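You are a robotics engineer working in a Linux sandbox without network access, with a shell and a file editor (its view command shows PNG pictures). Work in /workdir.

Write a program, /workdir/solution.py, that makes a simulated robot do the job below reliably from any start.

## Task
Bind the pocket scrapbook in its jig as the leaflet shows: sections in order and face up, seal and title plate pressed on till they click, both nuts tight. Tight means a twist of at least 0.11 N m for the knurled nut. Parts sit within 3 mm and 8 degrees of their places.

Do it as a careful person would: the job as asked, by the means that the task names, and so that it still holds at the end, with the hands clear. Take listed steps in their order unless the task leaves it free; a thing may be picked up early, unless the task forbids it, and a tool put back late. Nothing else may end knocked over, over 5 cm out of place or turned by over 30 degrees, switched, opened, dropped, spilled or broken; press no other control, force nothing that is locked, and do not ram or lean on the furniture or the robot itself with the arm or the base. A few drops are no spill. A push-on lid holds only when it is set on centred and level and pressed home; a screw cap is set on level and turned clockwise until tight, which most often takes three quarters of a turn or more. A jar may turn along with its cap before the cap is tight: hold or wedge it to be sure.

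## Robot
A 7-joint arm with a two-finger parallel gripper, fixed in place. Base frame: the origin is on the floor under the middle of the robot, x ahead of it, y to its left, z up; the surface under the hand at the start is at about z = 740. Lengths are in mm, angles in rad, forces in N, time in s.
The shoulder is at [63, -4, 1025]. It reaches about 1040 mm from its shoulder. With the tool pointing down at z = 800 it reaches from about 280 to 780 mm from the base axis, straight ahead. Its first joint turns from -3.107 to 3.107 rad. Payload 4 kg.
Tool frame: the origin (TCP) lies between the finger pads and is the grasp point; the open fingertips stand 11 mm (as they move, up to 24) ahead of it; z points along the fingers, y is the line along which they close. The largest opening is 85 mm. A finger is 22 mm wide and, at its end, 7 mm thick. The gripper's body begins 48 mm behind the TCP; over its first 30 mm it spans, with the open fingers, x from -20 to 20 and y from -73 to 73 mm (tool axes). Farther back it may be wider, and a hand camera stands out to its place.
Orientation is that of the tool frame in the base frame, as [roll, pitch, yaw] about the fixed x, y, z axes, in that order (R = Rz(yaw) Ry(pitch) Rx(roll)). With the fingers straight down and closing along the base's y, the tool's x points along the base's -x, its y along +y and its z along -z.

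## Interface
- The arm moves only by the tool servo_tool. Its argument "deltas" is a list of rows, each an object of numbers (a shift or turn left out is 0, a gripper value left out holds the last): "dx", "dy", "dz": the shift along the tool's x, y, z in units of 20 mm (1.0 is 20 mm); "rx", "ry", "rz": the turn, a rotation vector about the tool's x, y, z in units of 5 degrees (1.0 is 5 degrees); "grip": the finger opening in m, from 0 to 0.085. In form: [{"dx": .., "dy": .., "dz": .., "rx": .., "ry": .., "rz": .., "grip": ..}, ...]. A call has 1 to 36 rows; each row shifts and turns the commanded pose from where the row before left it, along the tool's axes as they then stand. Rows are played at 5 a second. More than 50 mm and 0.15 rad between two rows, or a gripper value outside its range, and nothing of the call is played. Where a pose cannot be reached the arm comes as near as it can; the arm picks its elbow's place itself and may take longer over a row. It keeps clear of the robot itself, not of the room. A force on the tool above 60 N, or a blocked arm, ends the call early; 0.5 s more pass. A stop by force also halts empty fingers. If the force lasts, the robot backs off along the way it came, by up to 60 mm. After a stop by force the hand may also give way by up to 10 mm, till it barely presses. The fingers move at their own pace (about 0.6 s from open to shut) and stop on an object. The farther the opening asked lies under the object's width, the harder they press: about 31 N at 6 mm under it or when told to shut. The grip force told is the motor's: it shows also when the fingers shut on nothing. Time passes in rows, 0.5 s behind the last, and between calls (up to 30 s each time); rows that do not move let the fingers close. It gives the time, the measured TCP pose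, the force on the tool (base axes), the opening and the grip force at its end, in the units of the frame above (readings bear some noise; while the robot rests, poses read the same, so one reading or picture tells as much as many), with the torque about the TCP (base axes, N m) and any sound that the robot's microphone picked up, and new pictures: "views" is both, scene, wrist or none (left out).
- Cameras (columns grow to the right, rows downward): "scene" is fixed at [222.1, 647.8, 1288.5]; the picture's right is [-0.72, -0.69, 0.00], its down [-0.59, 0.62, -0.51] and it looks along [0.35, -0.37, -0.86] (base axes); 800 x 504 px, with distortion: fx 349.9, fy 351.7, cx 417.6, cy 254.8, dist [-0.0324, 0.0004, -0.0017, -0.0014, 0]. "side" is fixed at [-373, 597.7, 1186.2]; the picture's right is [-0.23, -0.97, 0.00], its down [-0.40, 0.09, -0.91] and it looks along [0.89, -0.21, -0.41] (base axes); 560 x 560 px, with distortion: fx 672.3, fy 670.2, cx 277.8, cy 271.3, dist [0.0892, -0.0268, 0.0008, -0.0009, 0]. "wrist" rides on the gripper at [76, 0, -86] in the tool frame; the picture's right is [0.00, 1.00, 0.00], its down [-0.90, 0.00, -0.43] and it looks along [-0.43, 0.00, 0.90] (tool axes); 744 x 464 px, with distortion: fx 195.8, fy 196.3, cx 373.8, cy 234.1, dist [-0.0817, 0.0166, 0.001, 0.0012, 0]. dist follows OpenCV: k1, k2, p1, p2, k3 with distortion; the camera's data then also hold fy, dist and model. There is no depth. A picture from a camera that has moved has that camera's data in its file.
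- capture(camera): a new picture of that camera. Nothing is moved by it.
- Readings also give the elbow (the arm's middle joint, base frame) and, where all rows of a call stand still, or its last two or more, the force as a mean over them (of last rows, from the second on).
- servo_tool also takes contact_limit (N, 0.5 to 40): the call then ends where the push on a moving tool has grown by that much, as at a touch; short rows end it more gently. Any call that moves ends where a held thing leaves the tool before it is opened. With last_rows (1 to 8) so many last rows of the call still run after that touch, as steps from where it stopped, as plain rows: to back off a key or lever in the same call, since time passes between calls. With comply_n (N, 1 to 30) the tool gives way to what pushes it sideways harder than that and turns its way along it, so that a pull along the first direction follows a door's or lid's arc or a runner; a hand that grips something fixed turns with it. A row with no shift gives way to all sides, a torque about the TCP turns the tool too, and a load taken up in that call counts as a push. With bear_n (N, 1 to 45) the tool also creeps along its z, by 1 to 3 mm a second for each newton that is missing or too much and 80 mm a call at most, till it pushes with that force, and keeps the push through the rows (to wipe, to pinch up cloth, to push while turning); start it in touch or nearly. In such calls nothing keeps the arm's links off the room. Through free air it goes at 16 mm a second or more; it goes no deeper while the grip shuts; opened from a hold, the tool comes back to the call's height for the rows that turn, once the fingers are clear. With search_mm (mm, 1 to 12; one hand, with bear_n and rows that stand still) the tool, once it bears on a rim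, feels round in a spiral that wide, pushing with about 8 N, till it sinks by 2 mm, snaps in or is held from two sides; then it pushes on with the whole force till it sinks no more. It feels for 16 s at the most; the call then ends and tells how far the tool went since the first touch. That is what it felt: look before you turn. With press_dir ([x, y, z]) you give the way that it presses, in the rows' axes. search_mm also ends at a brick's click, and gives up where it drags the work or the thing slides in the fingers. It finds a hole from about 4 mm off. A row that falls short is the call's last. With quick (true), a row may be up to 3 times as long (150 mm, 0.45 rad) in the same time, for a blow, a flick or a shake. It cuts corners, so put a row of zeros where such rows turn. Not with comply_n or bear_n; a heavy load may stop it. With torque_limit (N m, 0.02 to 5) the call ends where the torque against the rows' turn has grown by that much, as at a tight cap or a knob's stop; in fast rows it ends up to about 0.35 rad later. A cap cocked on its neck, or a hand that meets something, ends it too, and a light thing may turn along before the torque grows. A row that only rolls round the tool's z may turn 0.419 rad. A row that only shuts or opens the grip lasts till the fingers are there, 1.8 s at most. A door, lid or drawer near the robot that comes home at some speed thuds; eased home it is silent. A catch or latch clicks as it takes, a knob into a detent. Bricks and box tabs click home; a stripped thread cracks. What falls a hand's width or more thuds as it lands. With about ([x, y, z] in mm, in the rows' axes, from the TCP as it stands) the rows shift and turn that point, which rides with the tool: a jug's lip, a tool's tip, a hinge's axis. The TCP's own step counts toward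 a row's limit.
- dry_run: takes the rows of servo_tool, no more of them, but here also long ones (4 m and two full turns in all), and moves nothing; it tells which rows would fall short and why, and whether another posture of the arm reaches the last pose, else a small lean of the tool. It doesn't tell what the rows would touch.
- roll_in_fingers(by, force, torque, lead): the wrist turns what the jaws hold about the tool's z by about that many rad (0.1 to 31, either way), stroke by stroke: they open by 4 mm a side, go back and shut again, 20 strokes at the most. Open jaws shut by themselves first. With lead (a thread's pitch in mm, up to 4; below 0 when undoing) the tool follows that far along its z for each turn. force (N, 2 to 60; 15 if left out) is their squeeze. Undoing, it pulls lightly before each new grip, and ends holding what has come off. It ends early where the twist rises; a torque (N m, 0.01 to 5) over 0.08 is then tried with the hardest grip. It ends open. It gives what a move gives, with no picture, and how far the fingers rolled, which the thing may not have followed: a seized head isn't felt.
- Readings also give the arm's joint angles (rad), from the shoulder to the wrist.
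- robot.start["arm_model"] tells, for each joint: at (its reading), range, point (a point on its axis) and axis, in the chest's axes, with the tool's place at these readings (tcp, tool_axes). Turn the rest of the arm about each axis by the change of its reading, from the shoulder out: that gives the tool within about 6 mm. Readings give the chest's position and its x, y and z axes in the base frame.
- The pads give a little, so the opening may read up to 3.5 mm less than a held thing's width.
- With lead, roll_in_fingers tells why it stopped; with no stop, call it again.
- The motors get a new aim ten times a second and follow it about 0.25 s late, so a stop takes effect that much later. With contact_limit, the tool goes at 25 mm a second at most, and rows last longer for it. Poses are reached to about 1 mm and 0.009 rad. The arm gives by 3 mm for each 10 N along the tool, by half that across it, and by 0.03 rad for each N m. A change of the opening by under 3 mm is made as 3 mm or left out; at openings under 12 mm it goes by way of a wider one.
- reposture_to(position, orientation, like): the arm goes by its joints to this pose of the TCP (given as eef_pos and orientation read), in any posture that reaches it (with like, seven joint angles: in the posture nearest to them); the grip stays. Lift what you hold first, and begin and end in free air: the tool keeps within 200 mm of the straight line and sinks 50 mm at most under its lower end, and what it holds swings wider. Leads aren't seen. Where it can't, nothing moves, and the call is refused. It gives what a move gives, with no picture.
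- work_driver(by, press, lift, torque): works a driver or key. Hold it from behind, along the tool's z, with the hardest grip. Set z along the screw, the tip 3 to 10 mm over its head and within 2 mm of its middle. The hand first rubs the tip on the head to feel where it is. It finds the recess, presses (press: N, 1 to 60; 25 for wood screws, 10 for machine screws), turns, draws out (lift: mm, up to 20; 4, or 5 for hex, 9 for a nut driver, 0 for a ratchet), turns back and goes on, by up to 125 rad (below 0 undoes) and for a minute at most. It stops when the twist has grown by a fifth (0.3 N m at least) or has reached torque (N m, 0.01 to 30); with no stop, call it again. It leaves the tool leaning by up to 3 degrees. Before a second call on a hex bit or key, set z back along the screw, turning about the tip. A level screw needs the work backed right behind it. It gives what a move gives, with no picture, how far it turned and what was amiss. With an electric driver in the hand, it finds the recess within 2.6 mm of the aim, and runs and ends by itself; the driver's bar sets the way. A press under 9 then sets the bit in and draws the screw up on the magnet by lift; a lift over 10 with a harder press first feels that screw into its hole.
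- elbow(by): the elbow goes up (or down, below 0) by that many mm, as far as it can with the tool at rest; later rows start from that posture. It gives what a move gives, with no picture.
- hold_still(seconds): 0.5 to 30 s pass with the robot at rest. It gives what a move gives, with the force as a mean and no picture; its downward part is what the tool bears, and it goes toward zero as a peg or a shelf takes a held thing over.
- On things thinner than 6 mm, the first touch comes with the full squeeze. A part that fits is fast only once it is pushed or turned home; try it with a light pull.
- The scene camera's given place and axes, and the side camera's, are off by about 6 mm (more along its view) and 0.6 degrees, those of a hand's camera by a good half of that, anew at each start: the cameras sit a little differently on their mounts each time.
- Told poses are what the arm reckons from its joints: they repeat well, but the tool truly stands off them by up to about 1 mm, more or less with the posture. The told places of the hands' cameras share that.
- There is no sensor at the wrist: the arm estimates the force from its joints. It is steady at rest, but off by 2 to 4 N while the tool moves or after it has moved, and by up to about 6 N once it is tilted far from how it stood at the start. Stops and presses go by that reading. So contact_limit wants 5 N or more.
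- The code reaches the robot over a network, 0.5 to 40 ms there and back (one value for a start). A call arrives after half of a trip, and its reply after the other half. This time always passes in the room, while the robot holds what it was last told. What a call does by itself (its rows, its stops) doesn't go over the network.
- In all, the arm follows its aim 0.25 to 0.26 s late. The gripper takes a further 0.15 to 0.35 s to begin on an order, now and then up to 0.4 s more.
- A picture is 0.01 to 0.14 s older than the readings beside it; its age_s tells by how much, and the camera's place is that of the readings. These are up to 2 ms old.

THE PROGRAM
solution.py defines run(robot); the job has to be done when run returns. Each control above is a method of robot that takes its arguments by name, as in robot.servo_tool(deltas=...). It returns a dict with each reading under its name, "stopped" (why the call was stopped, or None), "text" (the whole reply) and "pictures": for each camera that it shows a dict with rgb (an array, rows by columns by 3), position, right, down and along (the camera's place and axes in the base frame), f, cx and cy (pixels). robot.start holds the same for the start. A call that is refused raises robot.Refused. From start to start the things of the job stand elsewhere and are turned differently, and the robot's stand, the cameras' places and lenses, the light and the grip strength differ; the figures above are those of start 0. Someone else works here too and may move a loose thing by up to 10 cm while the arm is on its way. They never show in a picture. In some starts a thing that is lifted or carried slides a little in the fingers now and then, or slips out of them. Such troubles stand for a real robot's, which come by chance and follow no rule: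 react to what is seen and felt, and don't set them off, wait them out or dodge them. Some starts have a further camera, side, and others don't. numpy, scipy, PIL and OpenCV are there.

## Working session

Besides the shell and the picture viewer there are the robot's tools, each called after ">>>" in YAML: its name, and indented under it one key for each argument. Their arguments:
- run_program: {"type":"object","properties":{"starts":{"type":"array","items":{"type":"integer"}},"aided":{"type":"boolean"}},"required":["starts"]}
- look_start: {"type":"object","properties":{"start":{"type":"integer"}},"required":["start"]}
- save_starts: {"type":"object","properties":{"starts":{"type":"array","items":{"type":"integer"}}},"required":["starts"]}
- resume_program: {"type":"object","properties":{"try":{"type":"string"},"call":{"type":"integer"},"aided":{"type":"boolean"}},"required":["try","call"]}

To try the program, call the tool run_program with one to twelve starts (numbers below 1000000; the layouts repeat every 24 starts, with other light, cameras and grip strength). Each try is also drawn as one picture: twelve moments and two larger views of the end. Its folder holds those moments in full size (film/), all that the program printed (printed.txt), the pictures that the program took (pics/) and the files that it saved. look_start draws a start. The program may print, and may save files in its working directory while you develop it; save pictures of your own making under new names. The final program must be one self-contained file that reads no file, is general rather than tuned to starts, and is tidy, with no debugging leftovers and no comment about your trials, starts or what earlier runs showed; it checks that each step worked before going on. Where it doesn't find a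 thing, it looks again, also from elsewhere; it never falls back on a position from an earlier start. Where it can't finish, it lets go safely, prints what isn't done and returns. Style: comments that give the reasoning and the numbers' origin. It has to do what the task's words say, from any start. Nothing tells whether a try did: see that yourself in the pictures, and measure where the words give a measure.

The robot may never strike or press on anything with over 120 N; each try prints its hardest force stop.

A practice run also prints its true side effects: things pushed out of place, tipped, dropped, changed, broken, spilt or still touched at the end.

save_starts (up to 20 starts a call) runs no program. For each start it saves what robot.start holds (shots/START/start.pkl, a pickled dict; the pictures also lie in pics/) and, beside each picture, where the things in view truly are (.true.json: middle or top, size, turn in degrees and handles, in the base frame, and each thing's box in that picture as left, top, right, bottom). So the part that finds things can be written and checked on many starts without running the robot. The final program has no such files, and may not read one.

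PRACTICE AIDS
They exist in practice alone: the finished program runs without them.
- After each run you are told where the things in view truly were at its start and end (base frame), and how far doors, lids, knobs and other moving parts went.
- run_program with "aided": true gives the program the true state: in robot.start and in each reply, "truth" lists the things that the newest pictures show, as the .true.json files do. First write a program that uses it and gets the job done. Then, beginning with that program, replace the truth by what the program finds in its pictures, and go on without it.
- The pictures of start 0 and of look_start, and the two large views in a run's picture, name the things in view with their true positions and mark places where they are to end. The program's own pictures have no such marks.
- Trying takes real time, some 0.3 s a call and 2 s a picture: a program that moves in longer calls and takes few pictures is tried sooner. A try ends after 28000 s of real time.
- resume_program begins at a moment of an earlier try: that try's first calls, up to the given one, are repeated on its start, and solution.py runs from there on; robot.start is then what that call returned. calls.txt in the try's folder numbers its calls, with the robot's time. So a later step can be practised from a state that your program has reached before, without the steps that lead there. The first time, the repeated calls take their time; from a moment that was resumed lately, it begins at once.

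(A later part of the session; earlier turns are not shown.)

View /workdir/view/a.png

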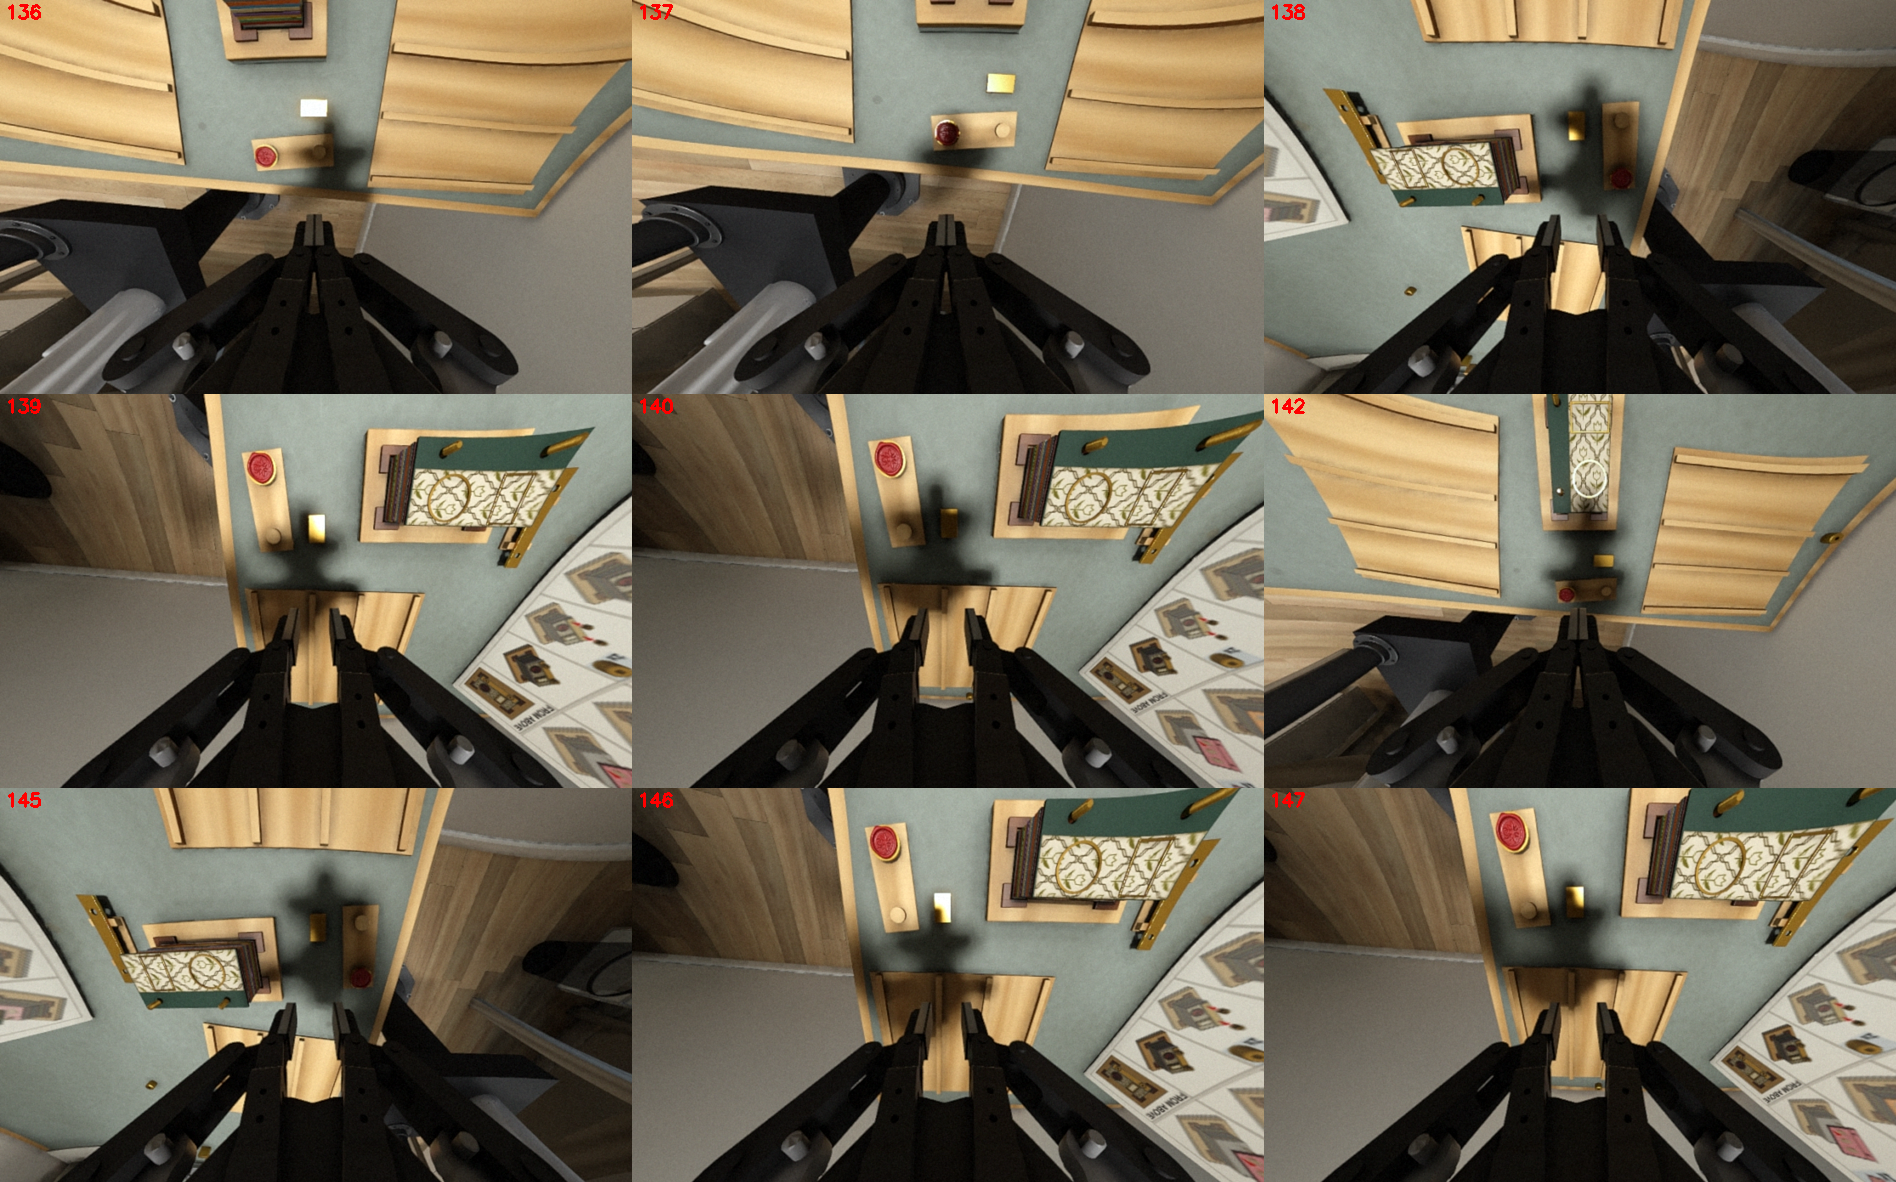

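```bash
cd /workdir; wc -l src/*; cat src/30_parts.py
```

```text
    14 src/00_head.py
   372 src/10_camera.py
    58 src/15_search.py
   188 src/20_arm.py
   584 src/30_parts.py
   110 src/40_book.py
   280 src/50_stock.py
   163 src/57_grasp.py
   887 src/60_job.py
  2656 total


# ---------------------------------------------------------------- the parts
# Sizes are measured on the kit. Each part's frame lies in the middle of its top face: x runs across the book,
# away from the spine, and y along the spine, toward the book's head.

TABLE, RACK_FLOOR, TRAY, RAILS, JIG_TOP = 740.0, 743.0, 746.0, 751.0, 758.0
POSTS = np.array([(-19.0, 35.0, 0.0), (-19.0, -35.0, 0.0)])
POST_HEIGHT = 63.0  # over the back cover's underside; the last 4 mm are a cone
BRACKET_HEIGHT = 4.8

JIG_PLATE = rectangle((50, 75), z=-0.8, piece=15)  # its rounded edge shows a little under the top
BRACKET = ((28.6, 54.7), (14.7, 54.7), (14.7, 62.7), (36.6, 62.7), (36.6, 36.7), (28.6, 36.7))
JIG_BRACKETS = joined(polygon([(sx * x, sy * y) for x, y in BRACKET], z=BRACKET_HEIGHT, sign=1)
                      for sx in (-1, 1) for sy in (-1, 1))

# Spreads for a fit (x, y, z in mm; roll, pitch, yaw in rad).
LYING = (4, 4, 4, 0.03, 0.03, 0.1)  # from one picture, which tells little of a tilt
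ASKEW = (4, 4, 8, 0.12, 0.12, 0.1)
FLAT = (2, 2, 0.3, 0.002, 0.002, 0.1)  # on a surface of known height
JUST_GRIPPED = (1, 1, 0.5, 0.015, 0.015, 0.03)
UNMOVED = (0.4, 0.4, 0.3, 0.003, 0.003, 0.005)
SWINGS = (-0.14, -0.07, 0.07, 0.14)  # rad; each step moves a board's end by what a nearby search takes in
NEARBY = (3, 2, 1.5)  # pixels; a search so short doesn't stray onto the edges of things beneath


def jig_shape(eye):
    return JIG_BRACKETS.silhouette(eye, BRACKET_HEIGHT) + JIG_PLATE.upper_rim(eye)


def posts_shape(eye, low, high):
    return joined(rod(eye, post, low, high, 2.4, piece=5) for post in POSTS)


def holes(x):
    return joined(circle((x, y, 0), 2.9, 4, weight=1.5) for y in POSTS[:, 1])


def either_way(*values):
    return (0, *(sign * value for value in values for sign in (1, -1)))


def best(fits):
    return max(fits, key=lambda fit: fit.quality)


def familiar(fit):
    """Glare or shade may hide the colours of a part that was seen there before, so its edges alone count nearly as much."""
    fit.quality = max(fit.quality, fit.outlined - 0.2)
    return fit


def hole_contrast(view, pose, x, y):
    """A hole's colour against the face round it, as a logarithm."""
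    hole, face = (view.colours(pose, circle((x, y, 0), radius, 2)) for radius in (1.0, 5.3))
    return np.log(hole.mean(0) / np.median(face, 0))


def brassiness(face, beyond, spared):
    """From 0 to 1. Brass has much less blue in it than the wood or table beyond, of which so many percent are spared."""
    blue, round_about = np.percentile(face[:, 2] / face[:, 0], 40), np.percentile(beyond[:, 2] / beyond[:, 0], spared)
    return ramp(blue / round_about, 0.95, 0.7) * ramp(np.median(face[:, 1] / face[:, 0]), 0.4, 0.55)


class Part:
    """A kind of loose part: how it is seen and how it is held."""

    name = ""
    half, thick = (0.0, 0.0), 0.0
    place = (0.0, 0.0)  # in the book's frame
    flat = None  # its outline from above
    step = 1.3  # mm a pixel when a picture is searched for it; about what the hand camera gives from 250 mm
    yaws = half_turn(3)  # 1.5 degrees off moves a board's corner by one such pixel
    flips = (0.0,)  # turns that the flat outline doesn't tell apart but the full shape does
    twins = (0.0,)  # turns that pictures from afar don't tell apart
    spins = (0.0,)  # turns that make no difference to the part at all
    least = 0.5  # the quality from which a fit is believed
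    upset = ()  # its form when it has fallen the wrong way up
    lean = None  # of such a form: the turn (about the jaws' length, about their line) from which it falls back
    perches = True  # whether it can come to rest on the book
    tipping_rolls = (0.2, 0.4, 0.6, 0.9)  # rad; a fit finds its way from half the step between them
    rests = ((RAILS, 2.0), (RACK_FLOOR, 1.5), (TABLE, 2.0))  # usual heights, and from how near each is taken as true
    sides = (math.pi / 2, -math.pi / 2)  # where the hand camera may point, in the part's frame
    grip_at = (0.0, 0.0)
    width = 0.0  # between the jaws
    slack = 7.0  # between each open jaw and the part
    tips = -4.5  # the fingertips' height over the part's underside, where there is room for that
    stands = 0.0  # what stands up from its top face
    shifts = (0.0,)  # of the grip along the jaws
    rolls = (0.0,)  # degrees by which the jaws may stand askew to the part's sides
    most_level_roll = 4.0  # for a part that lies level; one finger then stands 4 mm lower on a board than the other
    most_pitch, most_roll = 6.0, 2.0  # degrees that the hand may lean when it sets the part in the book
    most_shift = 12.0  # the gripper's links are 40 mm wide, and have to go between the posts
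    sag = 15.0  # mm kept under it in carrying; it may slide 7 mm down the pads, and tip as much again

    @property
    def small(self):
        """One picture tells neither the distance nor the tilt of a small part."""
        return max(self.half) < 20

    @property
    def spacing(self):
        """Sightings nearer together than this are of the same thing."""
        return max(min(self.half), 6.0)

    def shape(self, eye):
        return self.flat.upper_rim(eye)

    def shapes(self):
        return [self.shape]

    def tint(self, view):
        return view

    def likeness(self, view, pose):
        """From 0 to 1: whether the colours at this pose are the part's. Edges alone fit many things."""
        return 1.0

    def wrong_side(self, views, pose):
        """Whether close pictures show the other side, where both have the same outline."""
        return False

    def fit(self, views, guess, sigma, reaches=(5, 3, 2, 1.5)):
        tinted = [self.tint(view) for view in views]
        fit = max((Fit(tinted, shape, guess, sigma, reaches) for shape in self.shapes()), key=lambda fit: fit.support)
        fit.outlined = fit.support * min(1.0, fit.shown / 0.8)
        fit.quality = fit.outlined * max(self.likeness(view, fit.pose) for view in views)
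        return fit

    def match(self, views, guess):
        return best(self.fit(views, guess.spun(flip), FLAT if self.small else LYING) for flip in self.flips)

    def hinged(self, pose):
        """Poses that keep one edge where pose has it, and swing the opposite one up or down."""
        for axis, angles in ((0, self.tipping_rolls), (1, (0.15, 0.3, 0.45))):
            for way, angle in itertools.product((-1, 1), either_way(*angles)[1:]):
                edge = way * self.half[axis] * heading(axis * math.pi / 2)
                yield pose @ swing(edge, angle * heading((1 - axis) * math.pi / 2))

    def aslant(self, views, pose):
        """The best fit of a part that leans on something, from a level pose that has caught some of its edges."""
        return best(self.fit(views, guess.spun(flip), ASKEW) for guess in self.hinged(pose) for flip in self.flips)

    def distinct(self, fits, eye):
        """The best fit in each direction from the eye, best first."""
        kept = []
        for fit in sorted(fits, key=lambda fit: -fit.quality):
            if all(level_gap(fit.pose.along_sight(eye, k.pose.p[2]).p, k.pose.p) > self.spacing for k in kept):
                kept.append(fit)
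        return kept

    def sightings(self, view, centre, half, rests, known, fallen):
        """Fits of this part in a square of the picture. rests are heights it may lie on, known are earlier poses."""
        fits = [familiar(self.fit([view], pose, FLAT if self.small else LYING)) for pose in known]
        for rest in rests:
            plan = Plan(self.tint(view), at_height(centre, rest + self.thick), half, self.step)
            guesses = plan.matches(self.flat, self.yaws, 0.3, self.spacing)
            fits += [self.match([view], guess) for guess in guesses]
        if fallen and not self.small:
            doubtful = [fit for fit in self.distinct(fits, view.camera.p) if fit.quality < 0.75]
            nearest = sorted(doubtful, key=lambda fit: level_gap(fit.pose.p, centre) / 300 - fit.quality)
            fits += [self.aslant([view], fit.pose) for fit in nearest[:4]]
        return [fit for fit in fits if fit.quality > self.least + 0.25 * fit.pose.tilt]  # a free tilt fits more things

    def nearest(self, pose, other):
        """Of the poses that look the same as pose, the one turned most like other."""
        return min((pose.spun(turned) for turned in self.twins), key=lambda p: abs(wrap(p.yaw - other.yaw)))

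    def centred(self, view, pose):
        return pose

    def resting(self, pose):
        """The height of its top, if it lies about flat on one of its usual rests."""
        flat = pose.tilt < np.interp(sum(self.half), (40, 80), (0.1, 0.04))  # the smaller, the less sure its tilt
        tops = [rest + self.thick for rest, within in self.rests if flat and abs(pose.p[2] - self.thick - rest) < within]
        return tops[0] if tops else None

    def locate(self, views, guess):
        """The full pose from two pictures, the first from about straight above."""
        tilts = [0.12 if reach > 20 else 0.03 for reach in self.half[::-1]]  # a short side shows no tilt
        sigma, eye = (4, 4, 4, *tilts, 0.1), views[0].camera.p
        if self.small:
            above = self.centred(views[0], self.fit(views[:1], guess, FLAT).pose)
            heights = np.arange(max(above.p[2] - 14, TABLE + self.thick), above.p[2] + 15)
            z = max(heights, key=lambda z: self.fit(views[1:], above.along_sight(eye, z), UNMOVED, (1.5,)).quality)
            fit = self.fit(views, above.along_sight(eye, z), sigma, (2, 1.5))
            z = self.resting(fit.pose) or max(fit.pose.p[2], TABLE + self.thick)
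            fit.pose = Pose.level(above.along_sight(eye, z).p, fit.pose.yaw)
            return familiar(fit)
        guesses = [guess.along_sight(eye, guess.p[2] + rise) for rise in (-3, 0, 3)]
        fits = [self.fit(views, guess, sigma, (7, 5, 3, 2, 1.5))] + [self.fit(views, g, sigma, NEARBY) for g in guesses]
        fit = best(map(familiar, fits))
        if fit.quality < 0.6:
            fit = best([fit, self.aslant(views, guess)])
        if self.resting(fit.pose):
            flat = fit.pose.along_sight(eye, self.resting(fit.pose))
            fit = self.fit(views, Pose.level(flat.p, flat.yaw), FLAT, NEARBY)
        return familiar(fit)

    def firmest(self, views, pose, shifts, sigma):
        return max((self.fit(views, pose @ shift, sigma, NEARBY) for shift in shifts), key=lambda fit: fit.support)

    def slips(self, side, pads):
        """How it may move in jaws that hold it at pads: down, along them, or round the line between them."""
        along, across = heading(side), heading(side + math.pi / 2)
        slips = [Pose(mm * UP) for mm in (0, -3, -6, 3)]
        if self.small:
            return slips
        return slips + [Pose(mm * along) for mm in (-8, -4, 4, 8)] + [swing(pads, a * across) for a in SWINGS]

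    def in_jaws(self, view, pose, side, pads):
        """The fit of a part that was held at pose, but may have moved in the jaws."""
        along = np.abs(heading(side)[:2])
        sigma = (0.3, 0.3, 1.5, 0.005, 0.005, 0.02) if self.small else (*(1 + 2 * along), 1, *(0.05 - 0.035 * along), 0.03)
        return self.firmest([view], pose, self.slips(side, pads), sigma)

    def on_book(self, views, seat):
        """The fit of a board at its seat or stuck above it; if it isn't there, that of the board beneath."""
        rises = (0, -self.thick, *range(4, round(JIG_TOP + POST_HEIGHT - seat.p[2]) + 6, 4))
        return self.firmest(views, seat, [Pose(rise * UP) for rise in rises], (1, 1, 1.5, 0.04, 0.06, 0.02))

    def corners(self):
        x, y = self.half
        return box_corners((-x, x), (-y, y), (0, -self.thick))

    def underside(self, inset=0.0):
        xs, ys = (np.linspace(inset - reach, reach - inset, math.ceil(reach / 2) + 1) for reach in self.half)
        return box_corners(xs, ys, (-self.thick,))


class Section(Part):
    half, thick, width = (27.0, 53.0), 4.4, 54.0
    flat = rectangle(half)
    flips = (0.0, math.pi)
    shifts = either_way(12, 24, 35, 45)
    rolls = either_way(2, 4, 8, 13, 19)

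    def __init__(self, name):
        self.name = name

    def shape(self, eye):
        return self.flat.upper_rim(eye) + holes(POSTS[0, 0])

    def likeness(self, view, pose):
        """A busy print can pass for holes, so the margin between the holes must also be plain."""
        rgb, seen, _ = view.plan(pose @ Pose((POSTS[0, 0], 0, 0)), (5, 26), 1.0)
        grey = np.log(np.maximum(rgb.mean(-1), 0) + 40)
        busy = np.abs(cv2.GaussianBlur(grey, (0, 0), 0.8) - cv2.GaussianBlur(grey, (0, 0), 3))
        pierced = max(np.abs(hole_contrast(view, pose, x, y)).max() for x, y, _ in POSTS)
        return ramp(busy[seen].mean() if seen.any() else 0.05, 0.2, 0.0) * ramp(pierced, -0.15, 0.25)

    @staticmethod
    def printing(view, pose):
        """The page's fine detail, which a shadow's edge doesn't have: 0.015 at most on a back, and over 0.02 on a face."""
        rgb, seen, _ = view.plan(pose @ Pose((7, 0, 0)), (15, 44), 1.0)
        seen &= rgb.min(-1) < 240  # glare wipes out any print
        grey = cv2.GaussianBlur(rgb.mean(-1), (0, 0), 0.6)
        paper = cv2.medianBlur(grey, 5)
        detail = np.abs(grey - paper) / np.maximum(paper + 40, 110)  # in deep shade the grain would pass for print
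        return np.percentile(detail[seen], 90) if seen.mean() > 0.3 else math.nan

    def wrong_side(self, views, pose):
        return (np.fmax.reduce([self.printing(view, pose) for view in views]) < 0.017) != bool(self.lean)


class FrontCover(Section):
    half, thick, width = (28.0, 54.0), 3.0, 56.0
    flat = rectangle(half)
    paper = polygon([(27.3, -53.1), (27.3, 53.1), (-9.5, 53.1), (-9.5, -53.1)], sign=-1)  # pale, on a dark board
    spine = polygon([(-9.5, -54), (-9.5, 54), (-28, 54), (-28, -54)])

    def shape(self, eye):
        return self.paper + self.spine.only(self.spine.out[:, 0, 0] < 0.5).upper_rim(eye) + holes(POSTS[0, 0])


class BackCover(Part):
    """It is taken by both posts: they stand clear of whatever the cover lies on or against."""

    name = "back cover"
    half, thick = (28.0, 54.0), 3.0
    paper = rectangle((24, 50), sign=-1)  # pale, inside a dark border
    border = rectangle((27.9, 53.8), sign=1, weight=0.5)
    flat = paper + border
    flips = (0.0, math.pi)
    sides = (0.0, math.pi)
    grip_at, width, slack, tips = (POSTS[0, 0], 0.0), 74.8, 5.1, 28.0
    stands = POST_HEIGHT - thick
    rolls = either_way(2)
    most_pitch = 30.0  # the posts keep the fingers well clear of the jig
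    sag = 34.0  # the posts can slide far along the pads, and its free edge swings 47 mm from them

    def board(self, eye):
        return self.paper + self.border.silhouette(eye, self.thick)

    def shape(self, eye):
        return self.board(eye) + posts_shape(eye, 2, 55)

    def likeness(self, view, pose):
        border, paper = (view.colours(pose, rectangle(half)).mean(-1) for half in ((26, 52), (20, 46)))
        return ramp(np.percentile(border, 70) / np.median(paper), 0.8, 0.6)

    def slips(self, side, pads):
        """Either round post may also slide along its pad by itself."""
        return super().slips(side, pads) + [swing(post, angle * UP) for post in POSTS for angle in SWINGS]

    def match(self, views, guess):
        # A tilt swings the posts far out of place, so the board alone gives it first.
        guess = Fit(views, self.board, guess, ASKEW, (7, 5, 3, 2)).pose
        return best(self.fit(views, guess.spun(flip), LYING, (8, 5, 3, 2, 1.5)) for flip in self.flips)


class Strip(Part):
    name, place = "brass strip", (POSTS[0, 0], 0.0)
    half, thick, width, slack = (8.0, 51.0), 3.0, 16.0, 4.5
    rests = ((RAILS, 4.0), (RACK_FLOOR, 1.5), (TABLE, 2.0))  # its stand is as high as the rails
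    flat = rectangle(half) + holes(0)
    twins = spins = (0.0, math.pi)
    tipping_rolls = ()
    shifts = either_way(6, 12, 24, 41)
    rolls = either_way(4, 8, 12, 20, 30)
    most_level_roll, most_pitch, most_roll = 12.0, 10.0, 4.0  # it is narrow, so both fingers still reach it

    def shape(self, eye):
        return rectangle(self.half).upper_rim(eye) + holes(0)

    def likeness(self, view, pose):
        """A rail looks the same all along. Each hole, dark or pale, stands out from the brass 7 mm before and behind it."""
        face = np.maximum(view.plan(pose, (2, POSTS[0, 1] + 8), 1.0)[0], 0) + 8
        spots = np.abs(np.log(face[7:-7] / np.sqrt(face[:-14] * face[14:]))).max(-1).mean(1)
        pierced = min(spots[:3].mean(), spots[-3:].mean()) - np.median(spots)
        # The cover's dark green spine has the same shape. Brass is redder than that, unless it is burnt out.
        red, green, _ = np.median(face, (0, 1))
        brassy = max(ramp(green / red, 1.0, 0.85), ramp(red, 150, 230))
        return brassy * ramp(np.percentile(face[..., 2] / face[..., 0], 30), 1.2, 0.6) * ramp(pierced, 0.05, 0.3)


class Emblem(Part):
    """What is pressed into a frame on the front cover. The jaws close along the spine, clear of the posts."""

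    step = 0.9
    rests = ((RAILS, 6.0), (RACK_FLOOR, 1.5), (TABLE, 2.0))  # their stands are as high as the rails
    sides = (0.0, math.pi)
    slack = 5.0
    tips = 0.5  # the fingers land on the frame, which stands 1.5 mm proud, when the emblem has just entered it
    most_pitch = 0.0


class Plate(Emblem):
    name, place = "title plate", (9.5, 24.0)
    half, thick, width = (15.0, 9.0), 5.0, 18.0
    label = rectangle((12.8, 6.9), sign=-1, piece=4, trim=1)
    flat = label
    yaws = half_turn(6)
    twins = (0.0, math.pi)

    def shape(self, eye):
        return self.label + rectangle(self.half, piece=5, weight=0.3).upper_rim(eye)

    def shapes(self):
        """In full glare the label and the rim burn out into one white patch."""
        return [self.shape, lambda eye: rectangle(self.half, piece=4, trim=1, sign=-1)]

    def centred(self, view, pose):
        """Glare on the rim passes for an end of the label, so the ends of the lettering decide."""
        grey = np.log(np.maximum(view.plan(pose, (18, 5), 0.25)[0].mean(-1), 0) + 10)
        across, along = np.abs(np.arange(-5, 5.1, 0.25)), np.abs(np.arange(-13, 13.1, 0.25))
        ink = np.abs(grey[across > 3.7].mean(0) - grey[across <= 2].mean(0))
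        scores = np.correlate(np.minimum(ink, np.median(ink[32:-32])), np.select([along > 11.1, along > 8], [-1.6, 1.0]))
        return pose @ Pose(((scores.argmax() - len(scores) // 2) * 0.25 - 0.3, 0, 0))  # it stands 0.3 mm to the right

    def reading(self, view, pose):
        """How well the picture matches its word: over 0.4 if it is the plate, and some 0.25 less if turned round."""
        word = cv2.putText(np.zeros((80, 400), np.float32), "TRAVELS", (10, 60), cv2.FONT_HERSHEY_SIMPLEX, 2, 1.0, 3)
        word = word[word.any(1)][::-1, slice(*np.flatnonzero(word.any(0))[[0, -1]])]
        word = np.pad(cv2.resize(word, (86, 17), interpolation=cv2.INTER_AREA), 2)  # 21.5 by 4.25 mm
        ink = -np.log(np.maximum(view.plan(pose, (15, 5), 0.25)[0].mean(-1), 0) + 10)
        strokes = [cv2.GaussianBlur(picture, (0, 0), 1.8) - cv2.GaussianBlur(picture, (0, 0), 5) for picture in (ink, word)]
        return cv2.matchTemplate(*strokes, cv2.TM_CCOEFF_NORMED).max()

    def locate(self, views, guess):
        fit = super().locate(views, guess)
        reading, turned = max((np.mean([self.reading(view, fit.pose.spun(t)) for view in views]), t) for t in self.twins)
        fit.pose = fit.pose.spun(turned)
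        if reading < 0.3:
            fit.quality = 0.0
        return fit

    def likeness(self, view, pose):
        """A white label with dark lettering, in a brass rim that has much less blue in it."""
        paper, rim = (view.colours(pose, rectangle(half)) for half in ((11, 5), (14.2, 8.2)))
        lettering = view.colours(pose, line((-9, 0, 0), (9, 0, 0), UP, piece=4))
        whiter = np.median(paper[:, 2] / paper[:, 0]) - np.median(rim[:, 2] / rim[:, 0])
        burnt_out = ramp(np.percentile(rim[:, 1], 60), 220, 250)
        return max(ramp(whiter, 0.0, 0.1), burnt_out) * ramp(lettering.mean() / np.median(paper.mean(-1)), 1.05, 0.9)


class Seal(Emblem):
    name, place = "seal", (9.5, -24.0)
    half, thick, width = (14.0, 14.0), 7.0, 28.0
    # The wax's radius every 10 degrees, with the bee upright. Its lobes tell how the seal is turned.
    radii = (13.4, 13.3, 13.1, 12.9, 12.8, 12.8, 12.8, 12.7, 12.6, 12.5, 12.5, 12.7, 13.0, 13.2, 13.1, 12.8, 12.3, 12.0,
             12.0, 12.7, 13.6, 13.6, 12.9, 12.7, 12.7, 12.8, 12.8, 12.9, 12.9, 12.8, 12.5, 12.2, 12.0, 12.2, 12.6, 13.0)
    # From afar, blur takes half a millimetre off it.
    wax = polygon([(r - 0.5) * heading(k * math.pi / 18) for k, r in enumerate(radii)], z=-1.5, trim=0, sign=1)
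    flat = circle((0, 0, 0), 12.2)
    yaws = (0.0,)
    least = 0.42  # little else is so red

    def shape(self, eye):
        return self.wax.silhouette(eye, 1.0)

    def match(self, views, guess):
        return best(self.fit(views, guess.spun(angle), FLAT, NEARBY) for angle in 2 * half_turn(15))

    def nearest(self, pose, other):
        """From afar the lobes are too faint to correct the turn that was known."""
        return Pose.level(pose.p, other.yaw)

    def locate(self, views, guess):
        fit = super().locate(views, self.match(views[:1], guess).pose)
        fit.pose = self.nearest(fit.pose, guess)
        return fit

    def close_up(self, view, guess):
        """Its pose from a picture that is taken 60 mm over it and shows the lobes, to about 2 degrees."""
        angles, reaches = 2 * half_turn(1), np.arange(9.5, 15, 0.05)
        ways, pose = np.array([heading(angle) for angle in angles]), guess
        for _ in range(4):
            colours = view.sample(view.project(pose(ways[:, None] * reaches[:, None] - 1.5 * UP)))[0] + 2
            share = np.clip(colours @ (0, 1.25, -0.25) / colours[..., 0], 0.35, 0.85)  # wax is low, the frame high
            share = cv2.GaussianBlur(share, (0, 0), sigmaX=4, sigmaY=1)
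            found = reaches[np.gradient(share, axis=1).argmax(1)]
            pose = pose @ Pose(2 * found @ ways / len(ways))
        lobes = np.interp(angles, angles[::5], self.radii - np.mean(self.radii), period=2 * math.pi)
        misfits = [np.minimum(np.abs(np.roll(lobes, k) + np.median(found) - found), 0.5).mean() for k in range(len(angles))]
        # A turn far from the guess has to fit clearly better.
        return pose.spun(angles[np.argmin(misfits + 0.03 * (np.abs(wrap(angles)) > 0.3))])

    @staticmethod
    def redness(rgb):
        """Brass in shade is nearly as red as the wax, but has less blue in it. A sheen takes wax down to 0.3."""
        return rgb @ (1, -1.5, 0.5) / (rgb[..., 0] + 10)

    def likeness(self, view, pose):
        return ramp(np.percentile(self.redness(view.colours(pose, circle((0, 0, 0), 9, 4))), 30), 0.18, 0.32)

    def tint(self, view):
        """Red shows dark and all else pale."""
        return view.recoloured(np.repeat(20 + 450 * np.clip(0.6 - self.redness(view.rgb)[..., None], 0, 0.4), 3, -1))


class Nut(Part):
    name = "nut"
    half, thick, width = (8.0, 8.0), 10.5, 16.0
    bore = circle((0, 0, 0), 2.6, 4, sign=1, weight=1.5)
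    flat = circle((0, 0, 0), 8) + bore
    step = 0.9
    yaws = (0.0,)
    sides = spins = np.radians(np.arange(0, 360, 15))
    tips = 1.5
    most_pitch = 0.0
    lean = (0.0, 1.25)  # it stays up to 0.99, and mostly tumbles on over its side

    def shape(self, eye):
        return circle((0, 0, 0), 8, 10).upper_rim(eye) + self.bore

    def likeness(self, view, pose):
        """A smooth face round a dark bore, and another colour beyond it on most sides."""
        face, beyond = (np.log(view.colours(pose, circle((0, 0, 0), radius, 4))) for radius in (5.3, 10.5))
        rough = np.abs(face - (np.roll(face, 1, 0) + np.roll(face, -1, 0)) / 2).mean()  # a gleam changes smoothly
        apart = np.percentile(np.abs(beyond - np.median(face, 0)).max(-1), 30)
        return ramp(hole_contrast(view, pose, 0, 0).mean(), -0.1, -0.4) * ramp(rough, 0.14, 0.07) * ramp(apart, 0, 0.15)


class TippedNut(Part):
    """A nut that has fallen on its side; x runs along its bore."""

    name = "tipped nut"
    half, thick, width = (5.25, 8.0), 15.4, 16.0
    flat = rectangle(half, piece=4, trim=1)
    step = 0.9
    yaws = half_turn(10)
    twins = spins = sides = (0.0, math.pi)
    tips = 2.0
    lean = (0.0, 1.05)  # it stays up to 0.58

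    def shape(self, eye):
        middle, bore = -self.thick / 2 * UP, heading(0) * self.half[0]
        sight = unit((eye - middle) * (0, 1, 1))
        across = np.cross(heading(0), sight)
        outlines = [line(middle + 8 * out - 0.8 * bore, middle + 8 * out + 0.8 * bore, out, 4) for out in (across, -across)]
        for end in (bore, -bore):  # of the end that faces the eye, the lower half makes the outline
            rim = [middle + end + 8 * (math.cos(a) * across + math.sin(a) * sight * np.sign((end - eye) @ end))
                   for a in np.linspace(0.4, math.pi - 0.4, 4)]
            outlines += [line(a, b, unit(end)) for a, b in zip(rim, rim[1:])]
        return joined(outlines)

    def likeness(self, view, pose):
        return brassiness(view.colours(pose, rectangle((3, 5), z=-2, trim=0)),
                          view.colours(pose, rectangle((11, 13), z=-8, trim=0)), 25)


class StripOnEdge(Part):
    """The strip when it stands on a long edge, most likely leaning on something."""

    name = "brass strip on its edge"
    half, thick, width, slack = (1.5, 51.0), 16.0, 3.0, 6.0
    flat = rectangle((4, 51))  # seen from aside, it covers more than its own width
    twins = spins = (0.0, math.pi)
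    least = 0.42
    perches, tipping_rolls, rests = False, (), ()
    tips = 9.0
    shifts, rolls, most_level_roll = Strip.shifts, Strip.rolls, Strip.most_level_roll
    lean = (0.55, 0.0)  # it stays up to 0.19, and may be held 0.21 askew

    def shape(self, eye):
        return rectangle(self.half, sign=1).silhouette(eye, self.thick)

    def tint(self, view):
        """Brass shows dark, and the rails of the racks vanish."""
        share = (view.rgb[..., 2:] + 8) / (view.rgb[..., :1] + 8)
        return view.recoloured(np.repeat(300 * np.clip(share, 0.1, 0.7), 3, -1))

    def fit(self, views, guess, sigma, reaches=(5, 3, 2, 1.5)):
        """Its lean is left free, and then left out: jaws that take it by its top edge set it upright."""
        fit = super().fit(views, guess, (*sigma[:4], 8 * sigma[4], sigma[5]), reaches)
        fit.pose = Pose.level(fit.pose.p, fit.pose.yaw)
        return fit

    def match(self, views, guess):
        return best(self.fit(views, guess @ Pose((aside, 0, 0), turn((0, roll, 0))), LYING)
                    for aside, roll in itertools.product(either_way(8), either_way(0.5)))

    def likeness(self, view, pose):
        """It is known by the face that is turned to the eye; from above, neither is in sight."""
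        way = np.sign(pose.local(view.camera.p)[0])
        face = pose @ Pose((way * self.half[0], 0, -self.thick / 2), turn((0, way * math.pi / 2, 0)))
        return max(STRIP.likeness(view, face), 0.35)


class FaceDown(Part):
    """An emblem that shows its plain brass back."""

    step = 0.9
    slack, tips = Emblem.slack, Emblem.tips
    least = 0.55
    lean = (0.0, 1.98)  # on its edge it stays up to 1.8

    def __init__(self, emblem, outline, spins):
        self.name, self.half, self.thick, self.width = f"overturned {emblem.name}", emblem.half, emblem.thick, emblem.width
        self.outline, self.flat, self.yaws = outline, outline(0), emblem.yaws
        self.twins = self.spins = self.sides = spins

    def likeness(self, view, pose):
        """Brass that ends on all sides, unlike the strip, and has no bore, unlike a nut."""
        rgb = cv2.GaussianBlur(view.plan(pose, np.multiply(self.half, 0.7), 1.0)[0].clip(0) + 8, (0, 0), 0.7)
        grey = np.log(rgb.mean(-1))
        rough = np.abs(grey - cv2.GaussianBlur(grey, (0, 0), 2)).max()
        return brassiness(rgb.reshape(-1, 3), view.colours(pose, self.outline(3)), 6) * ramp(rough, 0.3, 0.15)


class Overturned(Section):
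    """A board that shows its plain back."""

    lean, perches = FaceDown.lean, False

    def __init__(self, board):
        super().__init__(f"overturned {board.name}")
        self.half, self.thick, self.width, self.flat = board.half, board.thick, board.width, board.flat

    def likeness(self, view, pose):
        return super().likeness(view, pose) * ramp(np.fmin(self.printing(view, pose), 1), 0.03, 0.017)


BACK, STRIP, PLATE, SEAL, NUT = BackCover(), Strip(), Plate(), Seal(), Nut()
STRIP.upset, NUT.upset = (StripOnEdge(),), (TippedNut(),)
PLATE.upset = (FaceDown(PLATE, lambda margin: rectangle(np.add(PLATE.half, margin), piece=4, trim=1), PLATE.twins),)
SEAL.upset = (FaceDown(SEAL, lambda margin: circle((0, 0, 0), SEAL.half[0] + margin, 16), NUT.spins),)
# In the leaflet's order.
BOARDS = [Section(name + " section") for name in (
    "road map", "marbled", "ledger", "bus ticket", "postage", "music", "blue patterned", "moth", "dictionary",
    "shell")] + [FrontCover("front cover")]
for each in BOARDS:
    each.upset = (Overturned(each),)
```

```bash
cd /workdir; cat src/15_search.py
```

```text
# ---------------------------------------------------------------- searching pictures

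class Plan:
    """A picture redrawn from above on a level plane, to be searched for outlines."""

    def __init__(self, view, centre, half, step):
        self.view, self.step = view, step
        self.rgb, self.seen, self.points = view.plan(Pose(centre), (half, half), step)
        # Very flat lines of sight smear the picture beyond use.
        sight = view.camera.p - self.points
        self.seen &= sight[..., 2] > 0.42 * np.linalg.norm(sight, axis=-1)
        smooth = cv2.GaussianBlur(self.rgb, (0, 0), 0.7)
        level = smooth.mean(-1, keepdims=True) + 40
        gx, gy = (cv2.Sobel(smooth, cv2.CV_32F, dx, 1 - dx) / 8 / level for dx in (1, 0))
        self.steepness = np.sqrt((gx * gx + gy * gy).mean(-1))
        # An edge's direction as a doubled angle is the same for either sense of the step, and sums to
        # nothing over a pattern. Its length nears 1 for a clear edge, however strong.
        scale = self.seen / (self.steepness ** 2 + 0.025 ** 2)
        self.field = [cv2.GaussianBlur((part.mean(-1) * scale).astype(np.float32), (0, 0), 0.6)
                      for part in (gx * gx - gy * gy, 2 * gx * gy)]

    def scores(self, outline, yaw):
        """For each place, the mean agreement of the edges there with the outline at this yaw (1 at best)."""
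        R = turn(UP * yaw)
        points = outline.points.reshape(-1, 3) @ R.T
        angle = np.arctan2(*(outline.out.reshape(-1, 3) @ R.T)[:, 1::-1].T)
        weight = np.repeat(outline.weight, SAMPLES) / outline.weight.sum() / SAMPLES
        cells = np.round(points[:, 1::-1] / self.step).astype(int)
        half = np.abs(cells).max(0)
        total = 0
        for part, wave in zip(self.field, (np.cos, np.sin)):
            kernel = np.zeros(2 * half + 1, np.float32)
            np.add.at(kernel, tuple((cells + half).T), weight * wave(2 * angle))
            total = total + cv2.filter2D(part, -1, kernel, borderType=cv2.BORDER_CONSTANT)
        return total

    def score(self, outline, pose):
        return self.scores(outline, pose.yaw).flat[np.linalg.norm(self.points - pose.p, axis=-1).argmin()]

    def matches(self, outline, yaws, least, apart, most=12):
        """The best places and yaws for a flat outline, at least apart mm from each other."""
        best, which = np.full(self.seen.shape, -1.0, np.float32), np.zeros(self.seen.shape)
        for yaw in yaws:
            scores = self.scores(outline, yaw)
            which[scores > best] = yaw
            best = np.maximum(best, scores)
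        found = []
        while len(found) < most and best.max() > least:
            cell = np.unravel_index(best.argmax(), best.shape)
            found.append(Pose.level(self.points[cell], which[cell]))
            cv2.circle(best, (int(cell[1]), int(cell[0])), round(apart / self.step), -1.0, -1)
        return found


def half_turn(step_degrees):
    return np.radians(np.arange(0, 180, step_degrees))
```

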